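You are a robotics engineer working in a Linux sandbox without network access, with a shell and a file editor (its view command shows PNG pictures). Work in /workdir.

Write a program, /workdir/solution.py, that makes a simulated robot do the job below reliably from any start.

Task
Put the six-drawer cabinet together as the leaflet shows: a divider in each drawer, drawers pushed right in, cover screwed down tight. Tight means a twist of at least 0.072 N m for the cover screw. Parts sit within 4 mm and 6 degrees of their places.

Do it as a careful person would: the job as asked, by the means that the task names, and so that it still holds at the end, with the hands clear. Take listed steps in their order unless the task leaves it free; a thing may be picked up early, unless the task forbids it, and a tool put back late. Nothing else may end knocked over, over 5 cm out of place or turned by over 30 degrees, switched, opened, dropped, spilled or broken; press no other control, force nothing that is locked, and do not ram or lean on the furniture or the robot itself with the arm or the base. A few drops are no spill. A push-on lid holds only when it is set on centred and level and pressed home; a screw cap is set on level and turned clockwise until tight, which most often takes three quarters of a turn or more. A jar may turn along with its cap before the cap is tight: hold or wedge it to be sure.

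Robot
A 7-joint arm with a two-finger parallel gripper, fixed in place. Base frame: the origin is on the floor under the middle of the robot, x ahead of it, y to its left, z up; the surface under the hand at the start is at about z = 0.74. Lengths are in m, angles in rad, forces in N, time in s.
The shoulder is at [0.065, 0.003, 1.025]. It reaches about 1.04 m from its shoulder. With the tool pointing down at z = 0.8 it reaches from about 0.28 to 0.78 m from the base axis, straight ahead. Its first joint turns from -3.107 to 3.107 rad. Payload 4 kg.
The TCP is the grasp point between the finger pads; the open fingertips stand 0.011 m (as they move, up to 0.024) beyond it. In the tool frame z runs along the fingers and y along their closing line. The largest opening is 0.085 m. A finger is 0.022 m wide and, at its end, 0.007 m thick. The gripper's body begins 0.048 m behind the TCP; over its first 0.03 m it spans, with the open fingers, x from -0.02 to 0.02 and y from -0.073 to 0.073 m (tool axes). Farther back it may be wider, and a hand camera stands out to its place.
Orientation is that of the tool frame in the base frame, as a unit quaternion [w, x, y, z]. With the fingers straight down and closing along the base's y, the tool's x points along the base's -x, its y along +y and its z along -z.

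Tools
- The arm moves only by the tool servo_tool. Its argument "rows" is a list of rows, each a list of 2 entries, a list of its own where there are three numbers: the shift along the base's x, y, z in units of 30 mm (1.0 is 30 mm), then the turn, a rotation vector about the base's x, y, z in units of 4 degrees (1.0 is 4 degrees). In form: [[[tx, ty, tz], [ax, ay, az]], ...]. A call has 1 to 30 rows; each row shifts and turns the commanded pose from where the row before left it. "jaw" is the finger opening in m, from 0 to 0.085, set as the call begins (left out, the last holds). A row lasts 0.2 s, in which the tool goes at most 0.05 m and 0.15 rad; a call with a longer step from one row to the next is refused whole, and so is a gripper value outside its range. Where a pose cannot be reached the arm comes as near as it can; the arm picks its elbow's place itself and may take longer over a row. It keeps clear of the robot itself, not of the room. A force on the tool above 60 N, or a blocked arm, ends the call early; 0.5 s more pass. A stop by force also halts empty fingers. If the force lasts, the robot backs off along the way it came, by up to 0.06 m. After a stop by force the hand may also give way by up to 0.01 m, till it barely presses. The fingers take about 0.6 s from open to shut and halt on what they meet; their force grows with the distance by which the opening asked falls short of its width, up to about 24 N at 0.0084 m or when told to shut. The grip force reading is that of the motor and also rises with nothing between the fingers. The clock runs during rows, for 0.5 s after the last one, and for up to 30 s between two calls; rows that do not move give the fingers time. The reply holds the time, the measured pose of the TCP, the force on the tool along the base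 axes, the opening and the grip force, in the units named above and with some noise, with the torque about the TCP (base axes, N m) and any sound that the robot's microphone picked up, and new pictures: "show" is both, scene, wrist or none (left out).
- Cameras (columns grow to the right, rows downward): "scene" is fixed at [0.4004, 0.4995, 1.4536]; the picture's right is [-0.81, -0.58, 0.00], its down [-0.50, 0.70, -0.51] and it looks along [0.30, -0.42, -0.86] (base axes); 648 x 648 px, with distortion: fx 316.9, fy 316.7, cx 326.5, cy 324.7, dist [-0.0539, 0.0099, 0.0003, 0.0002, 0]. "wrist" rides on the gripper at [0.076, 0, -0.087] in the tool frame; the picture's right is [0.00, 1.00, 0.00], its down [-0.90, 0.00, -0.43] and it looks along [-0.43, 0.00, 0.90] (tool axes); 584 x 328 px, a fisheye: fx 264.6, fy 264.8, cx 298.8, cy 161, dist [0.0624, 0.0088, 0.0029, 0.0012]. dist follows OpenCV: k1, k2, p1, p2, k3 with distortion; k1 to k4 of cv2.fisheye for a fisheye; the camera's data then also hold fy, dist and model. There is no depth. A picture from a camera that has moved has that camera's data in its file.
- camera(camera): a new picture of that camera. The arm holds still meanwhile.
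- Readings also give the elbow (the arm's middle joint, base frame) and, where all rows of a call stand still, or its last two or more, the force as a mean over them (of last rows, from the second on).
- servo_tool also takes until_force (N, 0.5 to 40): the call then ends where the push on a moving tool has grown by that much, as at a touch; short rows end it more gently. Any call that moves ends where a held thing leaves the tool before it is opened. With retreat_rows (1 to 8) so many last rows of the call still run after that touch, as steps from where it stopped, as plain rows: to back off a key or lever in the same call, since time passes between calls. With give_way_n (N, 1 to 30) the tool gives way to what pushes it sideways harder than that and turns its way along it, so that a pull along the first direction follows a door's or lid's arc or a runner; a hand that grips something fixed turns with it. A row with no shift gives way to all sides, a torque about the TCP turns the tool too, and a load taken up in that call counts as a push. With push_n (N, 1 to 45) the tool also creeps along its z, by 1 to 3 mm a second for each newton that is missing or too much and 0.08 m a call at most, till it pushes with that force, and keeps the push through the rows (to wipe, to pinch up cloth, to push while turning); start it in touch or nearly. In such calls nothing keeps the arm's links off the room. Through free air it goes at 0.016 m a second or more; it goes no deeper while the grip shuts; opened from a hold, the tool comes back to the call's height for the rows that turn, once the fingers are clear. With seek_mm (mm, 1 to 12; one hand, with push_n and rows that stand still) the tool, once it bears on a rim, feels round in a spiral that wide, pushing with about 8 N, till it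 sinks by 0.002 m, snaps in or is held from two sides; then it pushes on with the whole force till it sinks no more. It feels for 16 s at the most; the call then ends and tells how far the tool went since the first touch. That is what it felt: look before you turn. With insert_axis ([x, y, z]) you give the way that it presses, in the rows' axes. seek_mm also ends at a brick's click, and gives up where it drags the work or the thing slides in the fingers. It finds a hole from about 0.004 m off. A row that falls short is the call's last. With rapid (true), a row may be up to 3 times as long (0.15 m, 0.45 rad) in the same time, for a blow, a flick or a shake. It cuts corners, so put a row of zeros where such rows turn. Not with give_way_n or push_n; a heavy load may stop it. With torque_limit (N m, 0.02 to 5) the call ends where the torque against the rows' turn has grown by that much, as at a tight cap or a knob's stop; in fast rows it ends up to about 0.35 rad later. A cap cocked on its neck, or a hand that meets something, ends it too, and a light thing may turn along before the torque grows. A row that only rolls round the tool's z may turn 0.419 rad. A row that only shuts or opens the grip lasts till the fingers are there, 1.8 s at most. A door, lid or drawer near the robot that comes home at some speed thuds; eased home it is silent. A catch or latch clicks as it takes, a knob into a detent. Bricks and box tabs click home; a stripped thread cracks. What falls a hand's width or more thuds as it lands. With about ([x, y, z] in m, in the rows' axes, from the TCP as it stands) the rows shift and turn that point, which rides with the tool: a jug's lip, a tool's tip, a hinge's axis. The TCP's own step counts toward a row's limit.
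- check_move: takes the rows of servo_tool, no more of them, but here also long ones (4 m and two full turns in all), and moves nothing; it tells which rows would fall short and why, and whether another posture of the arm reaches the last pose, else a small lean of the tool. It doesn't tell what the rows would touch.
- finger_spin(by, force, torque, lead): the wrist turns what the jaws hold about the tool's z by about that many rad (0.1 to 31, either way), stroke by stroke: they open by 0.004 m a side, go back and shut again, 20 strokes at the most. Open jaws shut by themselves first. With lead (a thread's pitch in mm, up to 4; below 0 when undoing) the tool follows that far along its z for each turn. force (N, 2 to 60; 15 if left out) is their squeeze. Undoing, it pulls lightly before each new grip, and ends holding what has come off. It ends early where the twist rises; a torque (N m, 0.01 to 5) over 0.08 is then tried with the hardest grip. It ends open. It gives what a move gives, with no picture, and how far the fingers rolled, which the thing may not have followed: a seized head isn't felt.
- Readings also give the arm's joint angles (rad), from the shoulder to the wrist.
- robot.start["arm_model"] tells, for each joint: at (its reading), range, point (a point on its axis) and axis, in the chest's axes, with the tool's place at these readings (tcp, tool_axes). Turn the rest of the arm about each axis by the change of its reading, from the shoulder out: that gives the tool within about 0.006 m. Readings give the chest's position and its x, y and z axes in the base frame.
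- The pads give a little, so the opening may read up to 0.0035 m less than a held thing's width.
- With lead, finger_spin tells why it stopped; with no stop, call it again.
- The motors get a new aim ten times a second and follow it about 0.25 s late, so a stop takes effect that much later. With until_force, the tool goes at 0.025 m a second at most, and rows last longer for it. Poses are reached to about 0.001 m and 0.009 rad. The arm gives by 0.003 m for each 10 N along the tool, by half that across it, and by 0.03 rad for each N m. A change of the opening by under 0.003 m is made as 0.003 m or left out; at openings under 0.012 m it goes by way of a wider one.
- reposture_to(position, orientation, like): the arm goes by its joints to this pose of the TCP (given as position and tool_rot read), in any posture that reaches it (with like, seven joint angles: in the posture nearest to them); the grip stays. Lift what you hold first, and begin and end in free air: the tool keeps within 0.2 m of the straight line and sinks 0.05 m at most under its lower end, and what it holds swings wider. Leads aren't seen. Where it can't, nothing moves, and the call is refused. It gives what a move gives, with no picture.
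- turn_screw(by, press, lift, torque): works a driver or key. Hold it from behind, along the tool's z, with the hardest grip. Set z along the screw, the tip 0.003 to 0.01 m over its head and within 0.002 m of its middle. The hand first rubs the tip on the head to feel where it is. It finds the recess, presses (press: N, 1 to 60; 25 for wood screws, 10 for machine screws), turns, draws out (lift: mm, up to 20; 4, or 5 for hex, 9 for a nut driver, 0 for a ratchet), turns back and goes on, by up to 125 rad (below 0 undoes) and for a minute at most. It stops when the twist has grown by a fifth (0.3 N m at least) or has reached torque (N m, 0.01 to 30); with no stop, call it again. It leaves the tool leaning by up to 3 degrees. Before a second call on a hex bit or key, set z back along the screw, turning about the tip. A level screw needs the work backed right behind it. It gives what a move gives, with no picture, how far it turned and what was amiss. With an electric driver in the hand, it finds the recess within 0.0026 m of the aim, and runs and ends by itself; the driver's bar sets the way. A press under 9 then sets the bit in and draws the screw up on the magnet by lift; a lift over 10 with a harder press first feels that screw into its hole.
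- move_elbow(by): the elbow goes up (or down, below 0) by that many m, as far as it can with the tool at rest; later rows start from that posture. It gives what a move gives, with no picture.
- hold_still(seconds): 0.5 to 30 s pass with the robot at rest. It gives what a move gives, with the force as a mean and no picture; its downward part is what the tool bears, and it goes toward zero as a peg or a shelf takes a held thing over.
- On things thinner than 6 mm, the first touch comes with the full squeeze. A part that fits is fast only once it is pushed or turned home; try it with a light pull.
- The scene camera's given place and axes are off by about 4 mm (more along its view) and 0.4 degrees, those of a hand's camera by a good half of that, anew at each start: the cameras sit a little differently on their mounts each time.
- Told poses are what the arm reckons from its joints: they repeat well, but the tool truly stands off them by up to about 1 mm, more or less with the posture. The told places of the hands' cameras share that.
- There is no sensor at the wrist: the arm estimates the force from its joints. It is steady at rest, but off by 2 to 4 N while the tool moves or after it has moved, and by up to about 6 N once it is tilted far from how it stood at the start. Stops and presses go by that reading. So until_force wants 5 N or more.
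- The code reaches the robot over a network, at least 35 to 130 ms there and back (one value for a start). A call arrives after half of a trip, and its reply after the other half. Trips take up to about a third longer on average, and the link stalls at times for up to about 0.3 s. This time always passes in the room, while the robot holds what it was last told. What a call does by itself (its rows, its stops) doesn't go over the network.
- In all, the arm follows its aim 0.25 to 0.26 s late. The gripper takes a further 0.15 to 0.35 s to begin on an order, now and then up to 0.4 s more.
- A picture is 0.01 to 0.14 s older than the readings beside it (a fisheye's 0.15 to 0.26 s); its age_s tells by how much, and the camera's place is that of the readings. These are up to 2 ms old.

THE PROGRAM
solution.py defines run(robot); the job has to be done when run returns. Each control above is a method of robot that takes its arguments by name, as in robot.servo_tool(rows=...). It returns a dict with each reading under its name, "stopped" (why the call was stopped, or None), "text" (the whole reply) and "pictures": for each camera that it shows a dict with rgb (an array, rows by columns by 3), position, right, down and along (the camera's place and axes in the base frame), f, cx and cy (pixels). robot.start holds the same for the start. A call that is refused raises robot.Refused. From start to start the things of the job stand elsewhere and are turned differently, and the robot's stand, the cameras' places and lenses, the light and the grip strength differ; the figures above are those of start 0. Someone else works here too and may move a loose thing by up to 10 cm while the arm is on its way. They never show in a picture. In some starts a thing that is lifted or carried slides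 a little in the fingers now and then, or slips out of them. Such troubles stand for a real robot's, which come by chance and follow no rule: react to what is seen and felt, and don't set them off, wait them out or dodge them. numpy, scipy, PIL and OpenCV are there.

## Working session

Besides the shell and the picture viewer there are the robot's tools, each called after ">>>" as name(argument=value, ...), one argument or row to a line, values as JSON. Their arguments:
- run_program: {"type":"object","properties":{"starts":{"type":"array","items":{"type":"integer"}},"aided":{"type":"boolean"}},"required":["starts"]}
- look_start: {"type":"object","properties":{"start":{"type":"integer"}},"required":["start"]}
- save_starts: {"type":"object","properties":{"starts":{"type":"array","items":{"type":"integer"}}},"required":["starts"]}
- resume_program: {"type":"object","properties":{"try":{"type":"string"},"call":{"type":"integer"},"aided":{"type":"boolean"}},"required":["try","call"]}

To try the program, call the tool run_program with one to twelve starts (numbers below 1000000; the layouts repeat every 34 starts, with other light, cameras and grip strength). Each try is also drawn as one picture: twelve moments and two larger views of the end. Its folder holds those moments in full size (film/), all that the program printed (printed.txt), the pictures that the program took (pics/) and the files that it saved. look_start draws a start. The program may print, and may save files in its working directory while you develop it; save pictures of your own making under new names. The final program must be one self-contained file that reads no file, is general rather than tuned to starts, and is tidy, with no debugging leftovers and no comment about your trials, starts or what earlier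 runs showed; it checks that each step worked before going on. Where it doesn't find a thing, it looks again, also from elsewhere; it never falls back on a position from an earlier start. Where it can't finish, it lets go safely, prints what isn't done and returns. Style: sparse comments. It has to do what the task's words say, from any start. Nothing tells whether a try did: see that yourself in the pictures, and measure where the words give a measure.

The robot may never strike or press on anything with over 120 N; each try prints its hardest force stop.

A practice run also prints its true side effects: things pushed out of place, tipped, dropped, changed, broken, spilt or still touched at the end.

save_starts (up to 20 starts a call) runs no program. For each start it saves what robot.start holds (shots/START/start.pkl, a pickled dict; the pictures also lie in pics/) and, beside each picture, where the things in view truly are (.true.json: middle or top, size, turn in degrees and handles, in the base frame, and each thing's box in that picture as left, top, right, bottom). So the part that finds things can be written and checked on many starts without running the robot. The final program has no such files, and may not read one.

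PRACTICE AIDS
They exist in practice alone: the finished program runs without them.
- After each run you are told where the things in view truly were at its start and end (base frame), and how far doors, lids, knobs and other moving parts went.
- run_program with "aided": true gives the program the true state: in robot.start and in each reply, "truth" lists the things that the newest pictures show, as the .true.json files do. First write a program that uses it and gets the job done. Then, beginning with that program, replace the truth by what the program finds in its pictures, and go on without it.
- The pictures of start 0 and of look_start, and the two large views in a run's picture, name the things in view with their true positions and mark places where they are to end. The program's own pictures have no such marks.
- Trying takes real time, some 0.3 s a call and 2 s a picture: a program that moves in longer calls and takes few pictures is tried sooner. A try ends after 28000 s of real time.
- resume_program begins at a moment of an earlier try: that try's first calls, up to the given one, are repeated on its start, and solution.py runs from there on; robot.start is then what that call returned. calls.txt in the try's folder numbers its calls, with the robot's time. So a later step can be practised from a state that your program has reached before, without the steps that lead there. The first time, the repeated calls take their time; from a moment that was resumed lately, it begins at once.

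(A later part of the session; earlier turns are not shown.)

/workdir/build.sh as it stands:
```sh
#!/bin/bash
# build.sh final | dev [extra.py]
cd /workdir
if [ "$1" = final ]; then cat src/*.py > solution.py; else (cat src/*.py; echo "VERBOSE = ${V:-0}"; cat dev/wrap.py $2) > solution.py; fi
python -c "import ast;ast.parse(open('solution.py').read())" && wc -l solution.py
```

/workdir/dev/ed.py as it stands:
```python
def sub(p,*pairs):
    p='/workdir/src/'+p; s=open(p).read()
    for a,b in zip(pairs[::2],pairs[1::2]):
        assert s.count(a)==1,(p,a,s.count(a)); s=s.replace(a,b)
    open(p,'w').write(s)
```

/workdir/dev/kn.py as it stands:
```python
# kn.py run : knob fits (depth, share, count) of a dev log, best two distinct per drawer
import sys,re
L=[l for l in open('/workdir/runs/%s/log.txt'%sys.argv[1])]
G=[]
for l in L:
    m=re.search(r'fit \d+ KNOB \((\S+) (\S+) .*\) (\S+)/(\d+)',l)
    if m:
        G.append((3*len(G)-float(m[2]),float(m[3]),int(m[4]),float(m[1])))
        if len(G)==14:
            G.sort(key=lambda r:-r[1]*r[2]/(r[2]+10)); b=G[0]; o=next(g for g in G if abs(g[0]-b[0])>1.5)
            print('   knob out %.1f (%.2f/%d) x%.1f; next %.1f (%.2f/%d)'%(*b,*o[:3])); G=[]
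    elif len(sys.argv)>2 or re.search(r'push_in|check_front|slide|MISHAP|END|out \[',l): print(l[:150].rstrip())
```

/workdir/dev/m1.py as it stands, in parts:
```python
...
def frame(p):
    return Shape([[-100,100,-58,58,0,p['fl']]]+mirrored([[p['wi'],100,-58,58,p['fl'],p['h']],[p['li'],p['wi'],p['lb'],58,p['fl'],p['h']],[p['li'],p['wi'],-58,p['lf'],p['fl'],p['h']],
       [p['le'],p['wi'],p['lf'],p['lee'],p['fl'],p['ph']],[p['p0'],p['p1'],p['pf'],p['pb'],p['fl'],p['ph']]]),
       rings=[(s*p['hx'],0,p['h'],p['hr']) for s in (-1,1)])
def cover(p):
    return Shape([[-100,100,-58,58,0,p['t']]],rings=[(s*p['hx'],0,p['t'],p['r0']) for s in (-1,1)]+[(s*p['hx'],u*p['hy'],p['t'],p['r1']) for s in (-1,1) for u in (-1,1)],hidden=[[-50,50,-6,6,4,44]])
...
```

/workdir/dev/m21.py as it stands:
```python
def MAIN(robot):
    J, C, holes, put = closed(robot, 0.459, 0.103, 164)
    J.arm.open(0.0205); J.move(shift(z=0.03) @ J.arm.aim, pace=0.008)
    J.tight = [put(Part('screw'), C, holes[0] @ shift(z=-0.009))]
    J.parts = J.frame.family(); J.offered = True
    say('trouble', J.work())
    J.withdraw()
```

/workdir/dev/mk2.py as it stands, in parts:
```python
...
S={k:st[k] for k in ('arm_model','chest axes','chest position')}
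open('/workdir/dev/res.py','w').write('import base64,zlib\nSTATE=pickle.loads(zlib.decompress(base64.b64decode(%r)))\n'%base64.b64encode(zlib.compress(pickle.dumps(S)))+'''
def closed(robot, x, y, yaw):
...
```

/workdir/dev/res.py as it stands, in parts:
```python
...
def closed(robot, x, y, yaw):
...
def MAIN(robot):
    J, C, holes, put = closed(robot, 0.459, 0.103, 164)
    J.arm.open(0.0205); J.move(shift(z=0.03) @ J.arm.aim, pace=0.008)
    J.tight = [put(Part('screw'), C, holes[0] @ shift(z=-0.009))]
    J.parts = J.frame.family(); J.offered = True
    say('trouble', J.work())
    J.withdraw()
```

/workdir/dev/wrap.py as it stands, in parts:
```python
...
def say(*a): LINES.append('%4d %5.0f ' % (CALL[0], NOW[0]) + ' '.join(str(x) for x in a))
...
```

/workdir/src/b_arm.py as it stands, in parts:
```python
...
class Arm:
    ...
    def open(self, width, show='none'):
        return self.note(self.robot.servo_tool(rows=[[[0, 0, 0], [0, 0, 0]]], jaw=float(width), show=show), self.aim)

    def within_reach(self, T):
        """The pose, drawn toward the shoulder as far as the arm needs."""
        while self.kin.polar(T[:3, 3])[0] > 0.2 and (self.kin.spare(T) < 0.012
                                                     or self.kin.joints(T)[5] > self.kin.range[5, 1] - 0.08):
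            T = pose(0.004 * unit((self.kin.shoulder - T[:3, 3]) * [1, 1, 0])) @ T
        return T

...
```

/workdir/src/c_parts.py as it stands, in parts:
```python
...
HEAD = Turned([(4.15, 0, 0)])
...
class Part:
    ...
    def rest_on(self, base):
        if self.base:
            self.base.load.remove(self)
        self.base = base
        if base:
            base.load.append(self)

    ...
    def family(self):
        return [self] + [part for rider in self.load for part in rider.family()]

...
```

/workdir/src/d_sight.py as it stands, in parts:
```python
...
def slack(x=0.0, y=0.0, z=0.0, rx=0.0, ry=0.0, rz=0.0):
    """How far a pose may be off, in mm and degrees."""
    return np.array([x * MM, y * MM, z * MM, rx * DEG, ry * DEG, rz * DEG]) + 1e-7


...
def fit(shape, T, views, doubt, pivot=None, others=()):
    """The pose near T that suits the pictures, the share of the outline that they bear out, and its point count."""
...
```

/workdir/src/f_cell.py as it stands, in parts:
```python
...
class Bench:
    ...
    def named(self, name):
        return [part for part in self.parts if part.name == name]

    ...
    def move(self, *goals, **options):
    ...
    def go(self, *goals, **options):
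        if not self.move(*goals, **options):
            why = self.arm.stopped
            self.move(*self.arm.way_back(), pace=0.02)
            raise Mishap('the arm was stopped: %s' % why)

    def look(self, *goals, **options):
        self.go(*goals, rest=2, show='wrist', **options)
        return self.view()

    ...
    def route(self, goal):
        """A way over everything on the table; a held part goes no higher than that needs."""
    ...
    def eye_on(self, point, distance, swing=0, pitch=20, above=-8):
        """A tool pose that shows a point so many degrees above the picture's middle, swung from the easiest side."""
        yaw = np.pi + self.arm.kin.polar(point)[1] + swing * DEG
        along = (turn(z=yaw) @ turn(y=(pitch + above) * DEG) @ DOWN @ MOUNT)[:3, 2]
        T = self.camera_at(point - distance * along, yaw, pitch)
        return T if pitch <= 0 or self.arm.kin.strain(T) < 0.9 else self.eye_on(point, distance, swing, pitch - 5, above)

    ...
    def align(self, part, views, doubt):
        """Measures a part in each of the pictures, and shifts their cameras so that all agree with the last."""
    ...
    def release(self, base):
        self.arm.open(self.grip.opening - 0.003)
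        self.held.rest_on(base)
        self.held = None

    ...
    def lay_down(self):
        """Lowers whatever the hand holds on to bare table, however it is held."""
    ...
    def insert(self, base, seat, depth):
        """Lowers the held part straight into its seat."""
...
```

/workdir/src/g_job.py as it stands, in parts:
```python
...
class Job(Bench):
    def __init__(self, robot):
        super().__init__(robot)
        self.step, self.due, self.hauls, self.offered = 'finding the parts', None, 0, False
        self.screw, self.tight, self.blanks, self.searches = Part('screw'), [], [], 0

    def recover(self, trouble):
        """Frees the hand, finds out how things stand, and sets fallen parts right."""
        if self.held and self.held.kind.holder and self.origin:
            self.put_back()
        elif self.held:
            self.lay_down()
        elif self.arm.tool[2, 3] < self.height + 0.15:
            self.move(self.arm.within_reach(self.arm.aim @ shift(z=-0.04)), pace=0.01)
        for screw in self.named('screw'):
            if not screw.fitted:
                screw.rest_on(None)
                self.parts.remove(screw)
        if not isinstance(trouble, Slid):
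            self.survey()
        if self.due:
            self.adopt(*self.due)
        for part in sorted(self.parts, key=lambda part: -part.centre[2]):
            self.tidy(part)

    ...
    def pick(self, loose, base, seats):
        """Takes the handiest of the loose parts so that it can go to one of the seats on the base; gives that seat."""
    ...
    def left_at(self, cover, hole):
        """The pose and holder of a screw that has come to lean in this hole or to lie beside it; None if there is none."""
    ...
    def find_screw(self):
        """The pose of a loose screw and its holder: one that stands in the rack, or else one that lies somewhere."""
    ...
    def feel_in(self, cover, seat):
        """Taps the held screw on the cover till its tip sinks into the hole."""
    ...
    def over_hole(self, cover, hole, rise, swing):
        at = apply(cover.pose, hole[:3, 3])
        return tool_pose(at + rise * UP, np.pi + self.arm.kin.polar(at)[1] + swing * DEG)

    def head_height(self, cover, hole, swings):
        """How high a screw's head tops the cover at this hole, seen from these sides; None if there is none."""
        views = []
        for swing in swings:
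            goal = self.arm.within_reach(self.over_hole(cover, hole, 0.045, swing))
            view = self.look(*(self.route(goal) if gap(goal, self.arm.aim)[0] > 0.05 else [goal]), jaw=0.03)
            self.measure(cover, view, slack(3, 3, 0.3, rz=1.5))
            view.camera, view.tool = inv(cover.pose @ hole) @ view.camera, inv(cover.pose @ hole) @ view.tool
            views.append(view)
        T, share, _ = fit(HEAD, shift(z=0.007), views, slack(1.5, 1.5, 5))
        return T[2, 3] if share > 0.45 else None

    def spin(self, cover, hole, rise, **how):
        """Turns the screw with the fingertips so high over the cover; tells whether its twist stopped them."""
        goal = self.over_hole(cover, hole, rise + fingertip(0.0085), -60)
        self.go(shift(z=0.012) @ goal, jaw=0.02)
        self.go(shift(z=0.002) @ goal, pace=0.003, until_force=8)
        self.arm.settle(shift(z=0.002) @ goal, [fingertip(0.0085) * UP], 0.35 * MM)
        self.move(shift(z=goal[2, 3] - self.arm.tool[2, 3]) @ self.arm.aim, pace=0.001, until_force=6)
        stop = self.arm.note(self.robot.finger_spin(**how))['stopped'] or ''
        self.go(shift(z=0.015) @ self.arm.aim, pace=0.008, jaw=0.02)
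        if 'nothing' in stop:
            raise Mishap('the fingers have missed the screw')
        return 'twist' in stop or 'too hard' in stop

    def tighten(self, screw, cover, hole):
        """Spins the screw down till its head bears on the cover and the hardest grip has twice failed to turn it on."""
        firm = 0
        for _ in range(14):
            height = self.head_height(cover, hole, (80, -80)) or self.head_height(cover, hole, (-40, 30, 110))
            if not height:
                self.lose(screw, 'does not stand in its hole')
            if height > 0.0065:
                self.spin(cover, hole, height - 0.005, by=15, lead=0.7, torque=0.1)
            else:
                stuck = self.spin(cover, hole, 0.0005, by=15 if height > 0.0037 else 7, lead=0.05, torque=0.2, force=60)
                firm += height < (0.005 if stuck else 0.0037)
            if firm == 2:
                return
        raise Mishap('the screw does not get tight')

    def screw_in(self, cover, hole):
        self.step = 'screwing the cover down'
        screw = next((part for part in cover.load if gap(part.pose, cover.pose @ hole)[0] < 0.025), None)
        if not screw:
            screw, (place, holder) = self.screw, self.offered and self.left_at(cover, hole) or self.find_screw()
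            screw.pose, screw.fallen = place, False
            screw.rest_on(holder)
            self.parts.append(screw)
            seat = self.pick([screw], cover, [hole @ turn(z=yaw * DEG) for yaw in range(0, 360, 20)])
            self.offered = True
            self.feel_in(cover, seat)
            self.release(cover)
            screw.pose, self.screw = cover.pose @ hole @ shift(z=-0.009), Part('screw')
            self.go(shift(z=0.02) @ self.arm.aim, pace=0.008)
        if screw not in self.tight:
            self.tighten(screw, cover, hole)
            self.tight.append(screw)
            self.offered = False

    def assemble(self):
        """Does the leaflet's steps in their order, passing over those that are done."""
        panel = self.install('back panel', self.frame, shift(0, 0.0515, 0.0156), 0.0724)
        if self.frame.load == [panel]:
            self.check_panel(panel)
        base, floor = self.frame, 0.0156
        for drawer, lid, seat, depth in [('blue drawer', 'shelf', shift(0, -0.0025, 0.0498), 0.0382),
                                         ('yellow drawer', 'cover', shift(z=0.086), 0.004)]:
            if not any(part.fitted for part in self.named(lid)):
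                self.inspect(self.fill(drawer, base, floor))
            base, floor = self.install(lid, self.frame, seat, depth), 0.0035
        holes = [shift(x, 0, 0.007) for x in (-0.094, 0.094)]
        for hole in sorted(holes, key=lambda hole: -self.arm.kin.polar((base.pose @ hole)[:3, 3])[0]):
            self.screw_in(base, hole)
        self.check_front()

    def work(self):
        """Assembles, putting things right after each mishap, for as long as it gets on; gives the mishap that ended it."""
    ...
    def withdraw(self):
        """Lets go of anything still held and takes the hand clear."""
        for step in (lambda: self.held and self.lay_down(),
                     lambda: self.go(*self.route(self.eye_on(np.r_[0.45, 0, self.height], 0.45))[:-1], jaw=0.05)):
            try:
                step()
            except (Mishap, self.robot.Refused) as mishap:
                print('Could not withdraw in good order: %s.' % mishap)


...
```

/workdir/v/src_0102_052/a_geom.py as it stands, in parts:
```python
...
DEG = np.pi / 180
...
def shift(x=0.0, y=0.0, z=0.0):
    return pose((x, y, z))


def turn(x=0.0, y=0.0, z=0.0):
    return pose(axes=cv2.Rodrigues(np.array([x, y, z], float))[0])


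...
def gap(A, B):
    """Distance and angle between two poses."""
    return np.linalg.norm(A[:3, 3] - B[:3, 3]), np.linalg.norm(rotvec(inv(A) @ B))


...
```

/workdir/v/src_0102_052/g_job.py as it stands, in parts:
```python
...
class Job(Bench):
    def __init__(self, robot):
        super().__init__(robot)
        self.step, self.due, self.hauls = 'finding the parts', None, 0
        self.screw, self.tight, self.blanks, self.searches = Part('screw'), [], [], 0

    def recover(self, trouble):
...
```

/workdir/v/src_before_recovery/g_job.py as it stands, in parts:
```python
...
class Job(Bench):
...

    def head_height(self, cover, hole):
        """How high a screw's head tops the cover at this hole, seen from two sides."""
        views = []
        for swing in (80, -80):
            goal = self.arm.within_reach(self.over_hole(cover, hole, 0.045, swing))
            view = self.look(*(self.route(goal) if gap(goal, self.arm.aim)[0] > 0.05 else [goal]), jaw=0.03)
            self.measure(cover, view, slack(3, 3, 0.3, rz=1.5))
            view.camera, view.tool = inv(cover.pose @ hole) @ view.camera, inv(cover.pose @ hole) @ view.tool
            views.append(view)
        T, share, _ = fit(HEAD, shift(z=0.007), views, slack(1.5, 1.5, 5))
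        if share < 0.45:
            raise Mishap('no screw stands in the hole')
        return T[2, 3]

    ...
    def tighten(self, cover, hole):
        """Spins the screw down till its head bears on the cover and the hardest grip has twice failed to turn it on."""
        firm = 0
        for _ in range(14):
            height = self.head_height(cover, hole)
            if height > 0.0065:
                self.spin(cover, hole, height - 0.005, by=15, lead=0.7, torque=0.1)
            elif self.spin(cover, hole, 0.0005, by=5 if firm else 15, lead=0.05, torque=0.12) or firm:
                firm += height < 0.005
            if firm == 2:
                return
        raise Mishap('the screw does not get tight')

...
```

```bash
cd /workdir; python dev/kn.py 065_start64 all | grep -v "fit .* SCREW" | cut -c1-170 | tail -90
```

```text
  18  1685 screw_in cover
  18  1685 left_at cover
  23  1714    fit 42 whole90 (0.7 1.0 -1.2 | 0.0 0.0 0.3) 0.72/683
  23  1714    fit 43 COVER (-0.1 0.3 -0.0 | -0.0 -0.0 -0.2) 0.72/356
  23  1714    fit 44 whole90 (-1.0 -1.3 0.7 | 0.0 0.0 -0.1) 0.81/144
  23  1714    fit 45 COVER (-0.0 -0.0 0.0 | -0.0 -0.0 0.2) 0.81/143
  23  1714    fit 46 whole90 (0.5 -0.4 0.3 | 0.0 -0.0 -0.4) 0.56/634
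  23  1714    fit 47 COVER (0.1 0.1 -0.0 | -0.0 -0.0 0.0) 0.55/299
  23  1714    fit 48 whole90 (0.3 0.5 -0.7 | 0.0 0.0 0.3) 0.62/379
  23  1714    fit 49 COVER (-0.0 0.0 -0.0 | -0.0 -0.0 -0.0) 0.59/236
  23  1714 askew (-2.6 -1.5 -2.6 | -15.5 43.2 37.3) tilt 45 share 0.66
  23  1714 fetch screw
  23  1714 transfer screw 0 w11 c0.26 (345, 0)
  23  1714 take screw w11 c0.26 (345, 0)
  25  1751    fit 54 whole90 (-1.0 0.0 0.2 | -0.0 0.0 -0.1) 0.73/292
  25  1751    fit 55 COVER (0.0 -0.0 0.0 | 0.0 -0.0 0.1) 0.74/185
  27  1755    fit 60 whole90 (0.1 -0.3 0.0 | 0.0 0.0 -0.2) 0.80/102
  27  1755    fit 61 COVER (0.0 -0.0 0.0 | -0.0 -0.0 -0.1) 0.87/82
  31  1758    settle 0.57 -> 0.38 in 3
  35  1763 set_down
  38  1772   touch row 6: z23.7
  38  1772 release
  40  1775    lying [0.6379, 0.1709] -85 0.66 0.89
  40  1775 take screw w8 c0.72 None
  41  1780    lying [0.6391, 0.1721] -84 0.58 0.81
  51  1790    settle 0.84 -> 0.39 in 7
  54  1794 feel_in cover
  55  1799    fit 112 whole90 (0.2 0.1 -0.4 | 0.0 0.0 0.2) 0.90/174
  55  1799    fit 113 COVER (0.0 0.0 -0.0 | 0.0 -0.0 -0.0) 0.90/166
  57  1804   touch row 8: z125.4
  58  1805    fit 118 whole90 (0.0 0.4 0.1 | -0.0 0.0 0.1) 0.91/134
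  58  1805    fit 119 COVER (0.0 -0.0 0.0 | 0.0 -0.0 -0.0) 0.92/134
  68  1813    settle 0.47 -> 0.25 in 9
  70  1817 release cover
  72  1819 tighten screw cover
  73  1823    fit 137 whole90 (0.6 -0.3 -0.1 | -0.0 0.0 -0.1) 0.67/639
  73  1823    fit 138 COVER (-0.1 -0.1 -0.0 | 0.0 -0.0 0.1) 0.68/307
  74  1830    fit 141 whole90 (-0.4 -0.2 -0.2 | -0.0 0.0 -0.1) 0.85/171
  74  1830    fit 142 COVER (0.0 -0.0 -0.0 | 0.0 -0.0 -0.1) 0.86/164
  74  1830    fit 143 HEAD (0.6 -0.6 1.2 | 0.0 -0.0 -0.0) 0.88/48
  74  1830 head 8.2
  86  1840    settle 0.83 -> 0.54 in 10
  88  1905   ! finger_spin z117  fingers rolled: 14.992|strokes: 6
  91  1916    fit 162 whole90 (0.2 -0.1 0.0 | -0.0 0.0 0.2) 0.68/633
  91  1916    fit 163 COVER (-0.1 -0.1 0.0 | 0.0 -0.0 0.1) 0.69/306
  92  1922    fit 166 whole90 (-0.3 0.2 -0.0 | 0.0 0.0 -0.0) 0.87/176
  92  1922    fit 167 COVER (0.0 -0.0 -0.0 | -0.0 -0.0 -0.1) 0.88/169
  92  1922    fit 168 HEAD (0.6 -0.6 -0.5 | 0.0 -0.0 -0.0) 0.85/48
  92  1922 head 6.5
  97  1928    settle 0.58 -> 0.33 in 3
  99  1995   ! finger_spin z116  fingers rolled: 14.992|strokes: 6
 102  2006    fit 180 whole90 (0.0 0.1 -0.0 | -0.0 0.0 0.1) 0.68/625
 102  2006    fit 181 COVER (-0.4 -0.2 -0.0 | 0.0 -0.0 0.0) 0.70/302
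 103  2013    fit 184 whole90 (-0.4 0.3 0.0 | 0.0 0.0 -0.1) 0.82/176
 103  2013    fit 185 COVER (-0.0 0.0 0.0 | -0.0 -0.0 -0.0) 0.85/168
 103  2013    fit 186 HEAD (0.8 -0.4 -2.6 | 0.0 -0.0 0.0) 0.87/48
 103  2013 head 4.4
 106  2016    settle 0.50 -> 0.27 in 1
 108  2089   ! finger_spin z117  fingers rolled: 14.992|strokes: 6
 111  2100    fit 196 whole90 (0.4 -0.6 0.0 | -0.0 -0.0 0.1) 0.70/619
 111  2100    fit 197 COVER (0.2 -0.1 0.0 | 0.0 -0.0 0.1) 0.70/300
 112  2106    fit 200 whole90 (-0.1 0.2 0.0 | 0.0 0.0 0.0) 0.84/171
 112  2106    fit 201 COVER (-0.0 0.0 0.0 | -0.0 -0.0 -0.1) 0.86/164
 112  2106    fit 202 HEAD (0.6 -0.4 -3.6 | -0.0 -0.0 -0.0) 0.89/48
 112  2106 head 3.4
 124  2117    settle 0.67 -> 0.67 in 10
 126  2156   ! finger_spin z117  fingers rolled: 6.999|strokes: 4
 129  2164    fit 221 whole90 (-0.3 -0.1 0.0 | -0.0 0.0 -0.1) 0.71/618
 129  2164    fit 222 COVER (0.1 -0.0 0.0 | 0.0 -0.0 0.1) 0.69/301
 130  2171    fit 225 whole90 (-0.1 0.4 0.1 | 0.0 0.0 0.0) 0.84/175
 130  2171    fit 226 COVER (-0.0 -0.0 0.0 | -0.0 -0.0 -0.1) 0.86/168
 130  2171    fit 227 HEAD (0.6 -0.4 -3.4 | 0.0 0.0 -0.0) 0.89/48
 130  2171 head 3.6
 139  2179    settle 0.61 -> 0.23 in 7
 141  2219   ! finger_spin z117  fingers rolled: 6.999|strokes: 4
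 142  2220 check_front
 145  2233    fit 246 whole90 (0.0 -0.6 0.4 | 0.0 0.0 -0.1) 0.70/533
 145  2233    fit 247 FRAME (0.1 -0.2 0.0 | 0.0 -0.0 0.1) 0.89/260
 145  2233    fit 248 whole90 (0.2 -0.1 -0.2 | 0.0 0.0 -0.0) 0.72/523
 145  2233    fit 249 FRAME (0.2 -0.1 0.0 | 0.0 -0.0 0.0) 0.91/302
 145  2233    fit 250 whole90 (0.2 -0.2 -0.3 | 0.0 0.0 -0.0) 0.72/531
 145  2233    fit 251 FRAME (0.2 -0.1 0.0 | -0.0 -0.0 0.1) 0.88/259
   knob out -0.1 (0.70/79) x-0.9; next 3.7 (0.53/79)
   knob out -0.3 (0.62/75) x-0.3; next 3.5 (0.49/75)
   knob out 0.1 (0.68/79) x0.4; next 3.9 (0.51/79)
   knob out -0.2 (0.60/78) x-0.5; next 2.8 (0.51/78)
   knob out -0.3 (0.68/74) x-0.1; next 2.7 (0.48/73)
   knob out -0.3 (0.76/78) x-0.1; next 7.6 (0.40/78)
 145  2233 trouble None
 146  2241 cpu 62 MB 271
```

View /workdir/runs/065_start64/film.png

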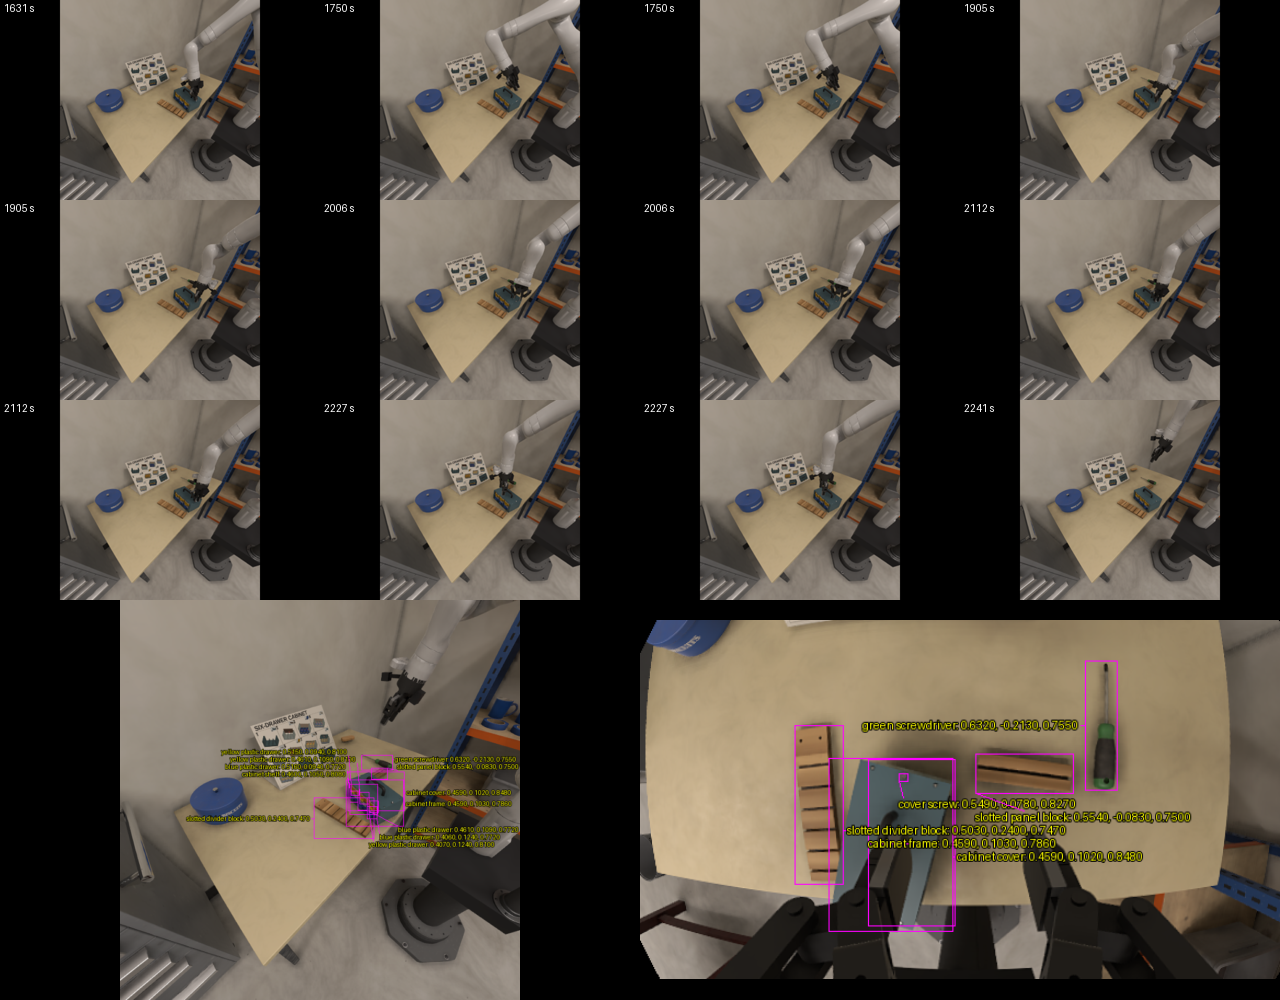

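```bash
cd /workdir; cat > /tmp/e5.py <<'EOF'
import sys; sys.path.insert(0,'/workdir/dev')
from ed import sub
s=open('/workdir/src/g_job.py').read()
a=s.index("    def head_height(self"); b=s.index("    def spin(")
s=s[:a]+'''    def head_height(self, cover, hole):
        """How high a screw's head tops the cover at this hole; None if none is seen there from any side."""
        for swings in ((80, -80), (-40, 30, 110)):
            goals = [self.arm.within_reach(self.over_hole(cover, hole, 0.045, swing)) for swing in swings]
            views = [self.look(*(self.route(T) if gap(T, self.arm.aim)[0] > 0.05 else [T]), jaw=0.03) for T in goals]
            self.align(cover, views, slack(3, 3, 0.3, rz=1.5))
            T, share, _ = fit(HEAD, cover.pose @ hole @ shift(z=0.007), views, slack(1.5, 1.5, 5))
            if share > 0.45:
                return (T - cover.pose @ hole)[2, 3]

'''+s[b:]
a=s.index("    def screw_in(self"); b=s.index("    def assemble(")
s=s[:a]+'''    def screw_in(self, cover, hole):
        if any(gap(screw.pose, cover.pose @ hole)[0] < 0.025 for screw in self.tight):
            return
        self.step, screw, again = 'screwing the cover down', self.screw, hole[0, 3] in self.offered
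        if again and self.head_height(cover, hole):
            self.add_screw(cover.pose @ hole, cover)
        else:
            self.add_screw(*(again and self.left_at(cover, hole) or self.find_screw()))
            seat = self.pick([screw], cover, [hole @ turn(z=yaw * DEG) for yaw in range(0, 360, 20)])
            self.offered.add(hole[0, 3])
            self.feel_in(cover, seat)
            self.release(cover)
            self.go(shift(z=0.02) @ self.arm.aim, pace=0.008)
        screw.pose = cover.pose @ hole @ shift(z=-0.009)
        self.tighten(screw, cover, hole)
        self.tight.append(screw)
        self.screw = Part('screw')

    def add_screw(self, place, holder):
        self.screw.pose, self.screw.fallen = place, False
        self.screw.rest_on(holder)
        self.parts.append(self.screw)

'''+s[b:]
open('/workdir/src/g_job.py','w').write(s)
sub('g_job.py',
"""        self.step, self.due, self.hauls, self.offered = 'finding the parts', None, 0, False
        self.screw, self.tight, self.blanks, self.searches = Part('screw'), [], [], 0
""","""        self.step, self.due, self.hauls = 'finding the parts', None, 0
        self.screw, self.tight, self.offered, self.blanks, self.searches = Part('screw'), [], set(), [], 0
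""",
"""        for screw in self.named('screw'):
            if not screw.fitted:
                screw.rest_on(None)
                self.parts.remove(screw)
""","""        self.screw.rest_on(None)
        self.parts = [part for part in self.parts if part is not self.screw]
""",
"height = self.head_height(cover, hole, (80, -80)) or self.head_height(cover, hole, (-40, 30, 110))","height = self.head_height(cover, hole)",
"""        for step in (lambda: self.held and self.lay_down(),
                     lambda: self.go(*self.route(self.eye_on(np.r_[0.45, 0, self.height], 0.45))[:-1], jaw=0.05)):
""","""        middle = self.frame.centre if self.frame in self.parts else np.r_[0.45, 0, self.height]
        for step in (lambda: self.held and self.lay_down(),
                     lambda: self.go(*self.route(self.eye_on(middle, 0.32, 0, 15, 6))[:-1], jaw=0.085)):
""")
EOF
python /tmp/e5.py; sed -i 's/J.offered = True/J.offered = {holes[1][0, 3]}/' dev/m21.py
cat > dev/m22.py <<'EOF'
def MAIN(robot):
    J, C, holes, put = closed(robot, 0.414, 0.056, -173)
    J.arm.open(0.0205); J.move(shift(z=0.03) @ J.arm.aim, pace=0.008)
    J.parts = J.frame.family(); J.offered = {h[0, 3] for h in holes}
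    say('trouble', J.work())
    J.withdraw()
EOF
python dev/mk2.py 66 dev/m22.py; V=0 ./build.sh dev dev/res.py; grep -n "" src/g_job.py | sed -n 1,32p
```

```text
2433 solution.py
1:
2:
3:# ---------------------------------------------------------------- the job
4:
5:class Job(Bench):
6:    def __init__(self, robot):
7:        super().__init__(robot)
8:        self.step, self.due, self.hauls = 'finding the parts', None, 0
9:        self.screw, self.tight, self.offered, self.blanks, self.searches = Part('screw'), [], set(), [], 0
10:
11:    def recover(self, trouble):
12:        """Frees the hand, finds out how things stand, and sets fallen parts right."""
13:        if self.held and self.held.kind.holder and self.origin:
14:            self.put_back()
15:        elif self.held:
16:            self.lay_down()
17:        elif self.arm.tool[2, 3] < self.height + 0.15:
18:            self.move(self.arm.within_reach(self.arm.aim @ shift(z=-0.04)), pace=0.01)
19:        self.screw.rest_on(None)
20:        self.parts = [part for part in self.parts if part is not self.screw]
21:        if not isinstance(trouble, Slid):
22:            self.survey()
23:        if self.due:
24:            self.adopt(*self.due)
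25:        for part in sorted(self.parts, key=lambda part: -part.centre[2]):
26:            self.tidy(part)
27:
28:    def adopt(self, part, base, seat):
29:        """Counts a part as fitted if it has dropped right into the seat that it was bound for."""
30:        place = base.pose @ seat
31:        if part.fallen and {part, base} <= set(self.parts) and part.shape.apart(place, part.pose) < 0.0028:
32:            halves = [np.eye(4)] + [ABOUT] * part.kind.even
```

>>> resume_program(
  try="053_start66",
  call=391,
)

```text
start 66: the program ran to its end; ended at 2117 s after 263 calls; force stops 0; side effects: none; picture: runs/066_start66/film.png
truly, at the start (base frame, m): cabinet frame middle [0.413, 0.055, 0.786], turned -173.0 degrees; cabinet back panel middle [0.508, -0.255, 0.78], turned -89.0 degrees; cabinet shelf middle [0.601, -0.189, 0.758], turned -89.0 degrees; blue plastic drawer middle [0.424, 0.278, 0.756], turned -85.0 degrees; white divider middle [0.359, 0.174, 0.758], turned -85.0 degrees; blue plastic drawer middle [0.412, 0.46, 0.756], turned -107.0 degrees; white divider middle [0.393, 0.177, 0.758], turned -85.0 degrees; blue plastic drawer middle [0.587, 0.348, 0.756], turned -88.0 degrees; white divider middle [0.427, 0.18, 0.758], turned -85.0 degrees; yellow plastic drawer middle [0.437, 0.359, 0.756], turned -93.0 degrees; white divider middle [0.461, 0.183, 0.758], turned -85.0 degrees; yellow plastic drawer middle [0.56, 0.267, 0.756], turned -91.0 degrees; white divider middle [0.495, 0.186, 0.758], turned -85.0 degrees; yellow plastic drawer middle [0.643, 0.509, 0.756], turned -61.0 degrees; white divider middle [0.529, 0.189, 0.758], turned -85.0 degrees; cabinet cover middle [0.384, -0.157, 0.762], turned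 -78.0 degrees
truly, at the end (base frame, m): cabinet frame middle [0.413, 0.055, 0.786], turned -173.0 degrees; cabinet shelf middle [0.413, 0.058, 0.808], turned 7.0 degrees; blue plastic drawer middle [0.356, 0.057, 0.772], turned -173.0 degrees; blue plastic drawer middle [0.412, 0.064, 0.772], turned -173.0 degrees; blue plastic drawer middle [0.469, 0.068, 0.772], turned -173.0 degrees; yellow plastic drawer middle [0.469, 0.068, 0.81], turned -173.0 degrees; yellow plastic drawer middle [0.412, 0.062, 0.81], turned -173.0 degrees; yellow plastic drawer middle [0.356, 0.057, 0.81], turned -173.0 degrees; cabinet cover middle [0.413, 0.055, 0.848], turned 7.0 degrees; cover screw middle [0.319, 0.044, 0.827], turned -49.0 degrees; cover screw middle [0.506, 0.066, 0.827], turned -21.0 degrees; slotted divider block middle [0.463, 0.183, 0.747], turned -85.0 degrees; slotted panel block middle [0.508, -0.255, 0.75], turned -89.0 degrees
```

```bash
cd /workdir; python dev/kn.py 066_start66 all | grep -v "fit \|settle" | cut -c1-150 | tail -80
```

```text
  18   976 calibrate (-1.6 0.5 -3.4 | 0.1 0.2 0.0) 0.7397
  18   976    facing None 0.35
  18   976 found frame 0.63(414,56,-173) rack 0.67(441,183,-85) stand 0.58(510,-253,91)
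  18   976 screw_in cover
  20   988 head 7.7
  20   988 tighten screw cover
  22  1000 head 7.9
  26  1065   ! finger_spin z118  fingers rolled: 14.992|strokes: 6
  30  1082 head 6.4
  44  1168   ! finger_spin z116  fingers rolled: 14.992|strokes: 6
  48  1186 head 4.1
  58  1267   ! finger_spin z116  fingers rolled: 14.992|strokes: 6
  62  1285 head 3.3
  72  1333   ! finger_spin z117  fingers rolled: 6.999|strokes: 4
  76  1348 head 3.5
  84  1390   ! finger_spin z117  fingers rolled: 6.999|strokes: 4
  85  1391 screw_in cover
  91  1416 head None
  91  1416 left_at cover
  96  1441 askew (-1.3 -1.0 -2.0 | -16.0 51.2 32.3) tilt 53 share 0.25
  96  1441    lying [0.3109, 0.0567] 97 0.25 0.6
  96  1441    lying [0.3107, 0.0589] 97 0.25 0.62
  96  1441    lying [0.3243, 0.0078] -91 0.27 0.59
  96  1441 find_screw
 111  1492 found frame 0.71(414,55,-173) rack 0.86(441,182,-85) stand 0.77(508,-255,91)
 111  1492 specks table [(7.3, 0.664, 0.098), (3.5, 0.52, 0.054), (3.1, 0.536, -0.322), (3.0, 0.54, -0.31), (2.7, 0.524, 0.022), (2.6, 0.732, 0.046)]
 111  1492 specks teal []
 111  1492 specks wood [(5.0, 0.452, 0.214), (4.9, 0.456, 0.19), (4.3, 0.42, 0.21), (4.0, 0.388, 0.202), (4.0, 0.388, 0.186), (4.0, 0.52, 0.218)]
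 111  1492 specks wood [(3.0, 0.504, -0.194), (2.4, 0.504, -0.226), (2.4, 0.508, -0.294), (2.2, 0.52, -0.186)]
 114  1514    lying [0.6654, 0.0971] 97 0.67 0.83
 114  1514 fetch screw
 114  1514 transfer screw 0 w15 c0.64 (315, 0)
 114  1514 take screw w15 c0.64 (315, 0)
 116  1538    lying [0.6654, 0.0985] 91 0.66 0.88
 128  1551   touch row 4: z25.9
 130  1553 set_down
 133  1560 release
 135  1563    lying [0.64, 0.0476] 54 0.53 0.82
 135  1563 fetch screw
 135  1563 transfer screw 0 w8 c0.09 (0, 0)
 135  1563 take screw w8 c0.09 (0, 0)
 136  1583    lying [0.6374, 0.0445] 59 0.77 0.91
 141  1590   touch row 4: z24.1
 143  1592 set_down
 146  1600 release
 148  1603    lying [0.6395, 0.0497] 96 0.77 0.85
 148  1603 take screw w8 c0.72 None
 149  1608    lying [0.6396, 0.0491] 95 0.74 0.85
 156  1617 feel_in cover
 159  1628   touch row 9: z125.4
 169  1638 release cover
 171  1640 tighten screw cover
 173  1650 head 7.9
 181  1720   ! finger_spin z116  fingers rolled: 14.992|strokes: 6
 185  1738 head 5.8
 189  1808   ! finger_spin z116  fingers rolled: 14.992|strokes: 6
 193  1826 head 4.1
 200  1903   ! finger_spin z117  fingers rolled: 14.992|strokes: 6
 204  1921 head 3.3
 215  1971   ! finger_spin z117  fingers rolled: 6.999|strokes: 4
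 219  1986 head 3.1
 233  2038   ! finger_spin z121 it turns too hard, or the strokes slip, at about 0.10 N m fingers rolled: 5.585|strokes: 4
 234  2040 check_front
   knob out 1.7 (0.81/79) x0.6; next 5.0 (0.54/79)
   knob out 4.4 (0.77/75) x0.6; next -1.0 (0.58/75)
   knob out 4.9 (0.73/79) x-0.2; next 0.6 (0.58/79)
   knob out 1.1 (0.68/78) x-0.6; next 4.3 (0.54/78)
   knob out 1.4 (0.68/72) x-0.8; next 4.7 (0.54/73)
   knob out 3.9 (0.69/78) x0.1; next 7.0 (0.53/78)
 238  2056 push_in yellow drawer
 245  2073 push_in yellow drawer
 252  2086 push_in blue drawer
   knob out 1.8 (0.83/79) x-0.0; next 5.0 (0.56/79)
   knob out -0.2 (0.80/75) x-0.2; next 3.0 (0.50/75)
   knob out -0.9 (0.76/79) x-0.2; next 2.9 (0.47/79)
   knob out 1.1 (0.64/78) x0.4; next 4.3 (0.55/78)
   knob out 1.5 (0.68/74) x0.1; next 4.7 (0.54/73)
   knob out -0.3 (0.74/78) x0.2; next 2.5 (0.52/78)
 262  2108 trouble None
 263  2117 cpu 71 MB 281
```

```bash
cd /workdir; ./build.sh final; awk 'length>125{print FILENAME": "FNR": "length}' solution.py; python -m pyflakes solution.py 2>&1 | head; cp solution.py v/final_067.py; cp -r src v/src_0102_067
```

```text
2259 solution.py
solution.py: 1997: 127
python3.13: No module named pyflakes
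```

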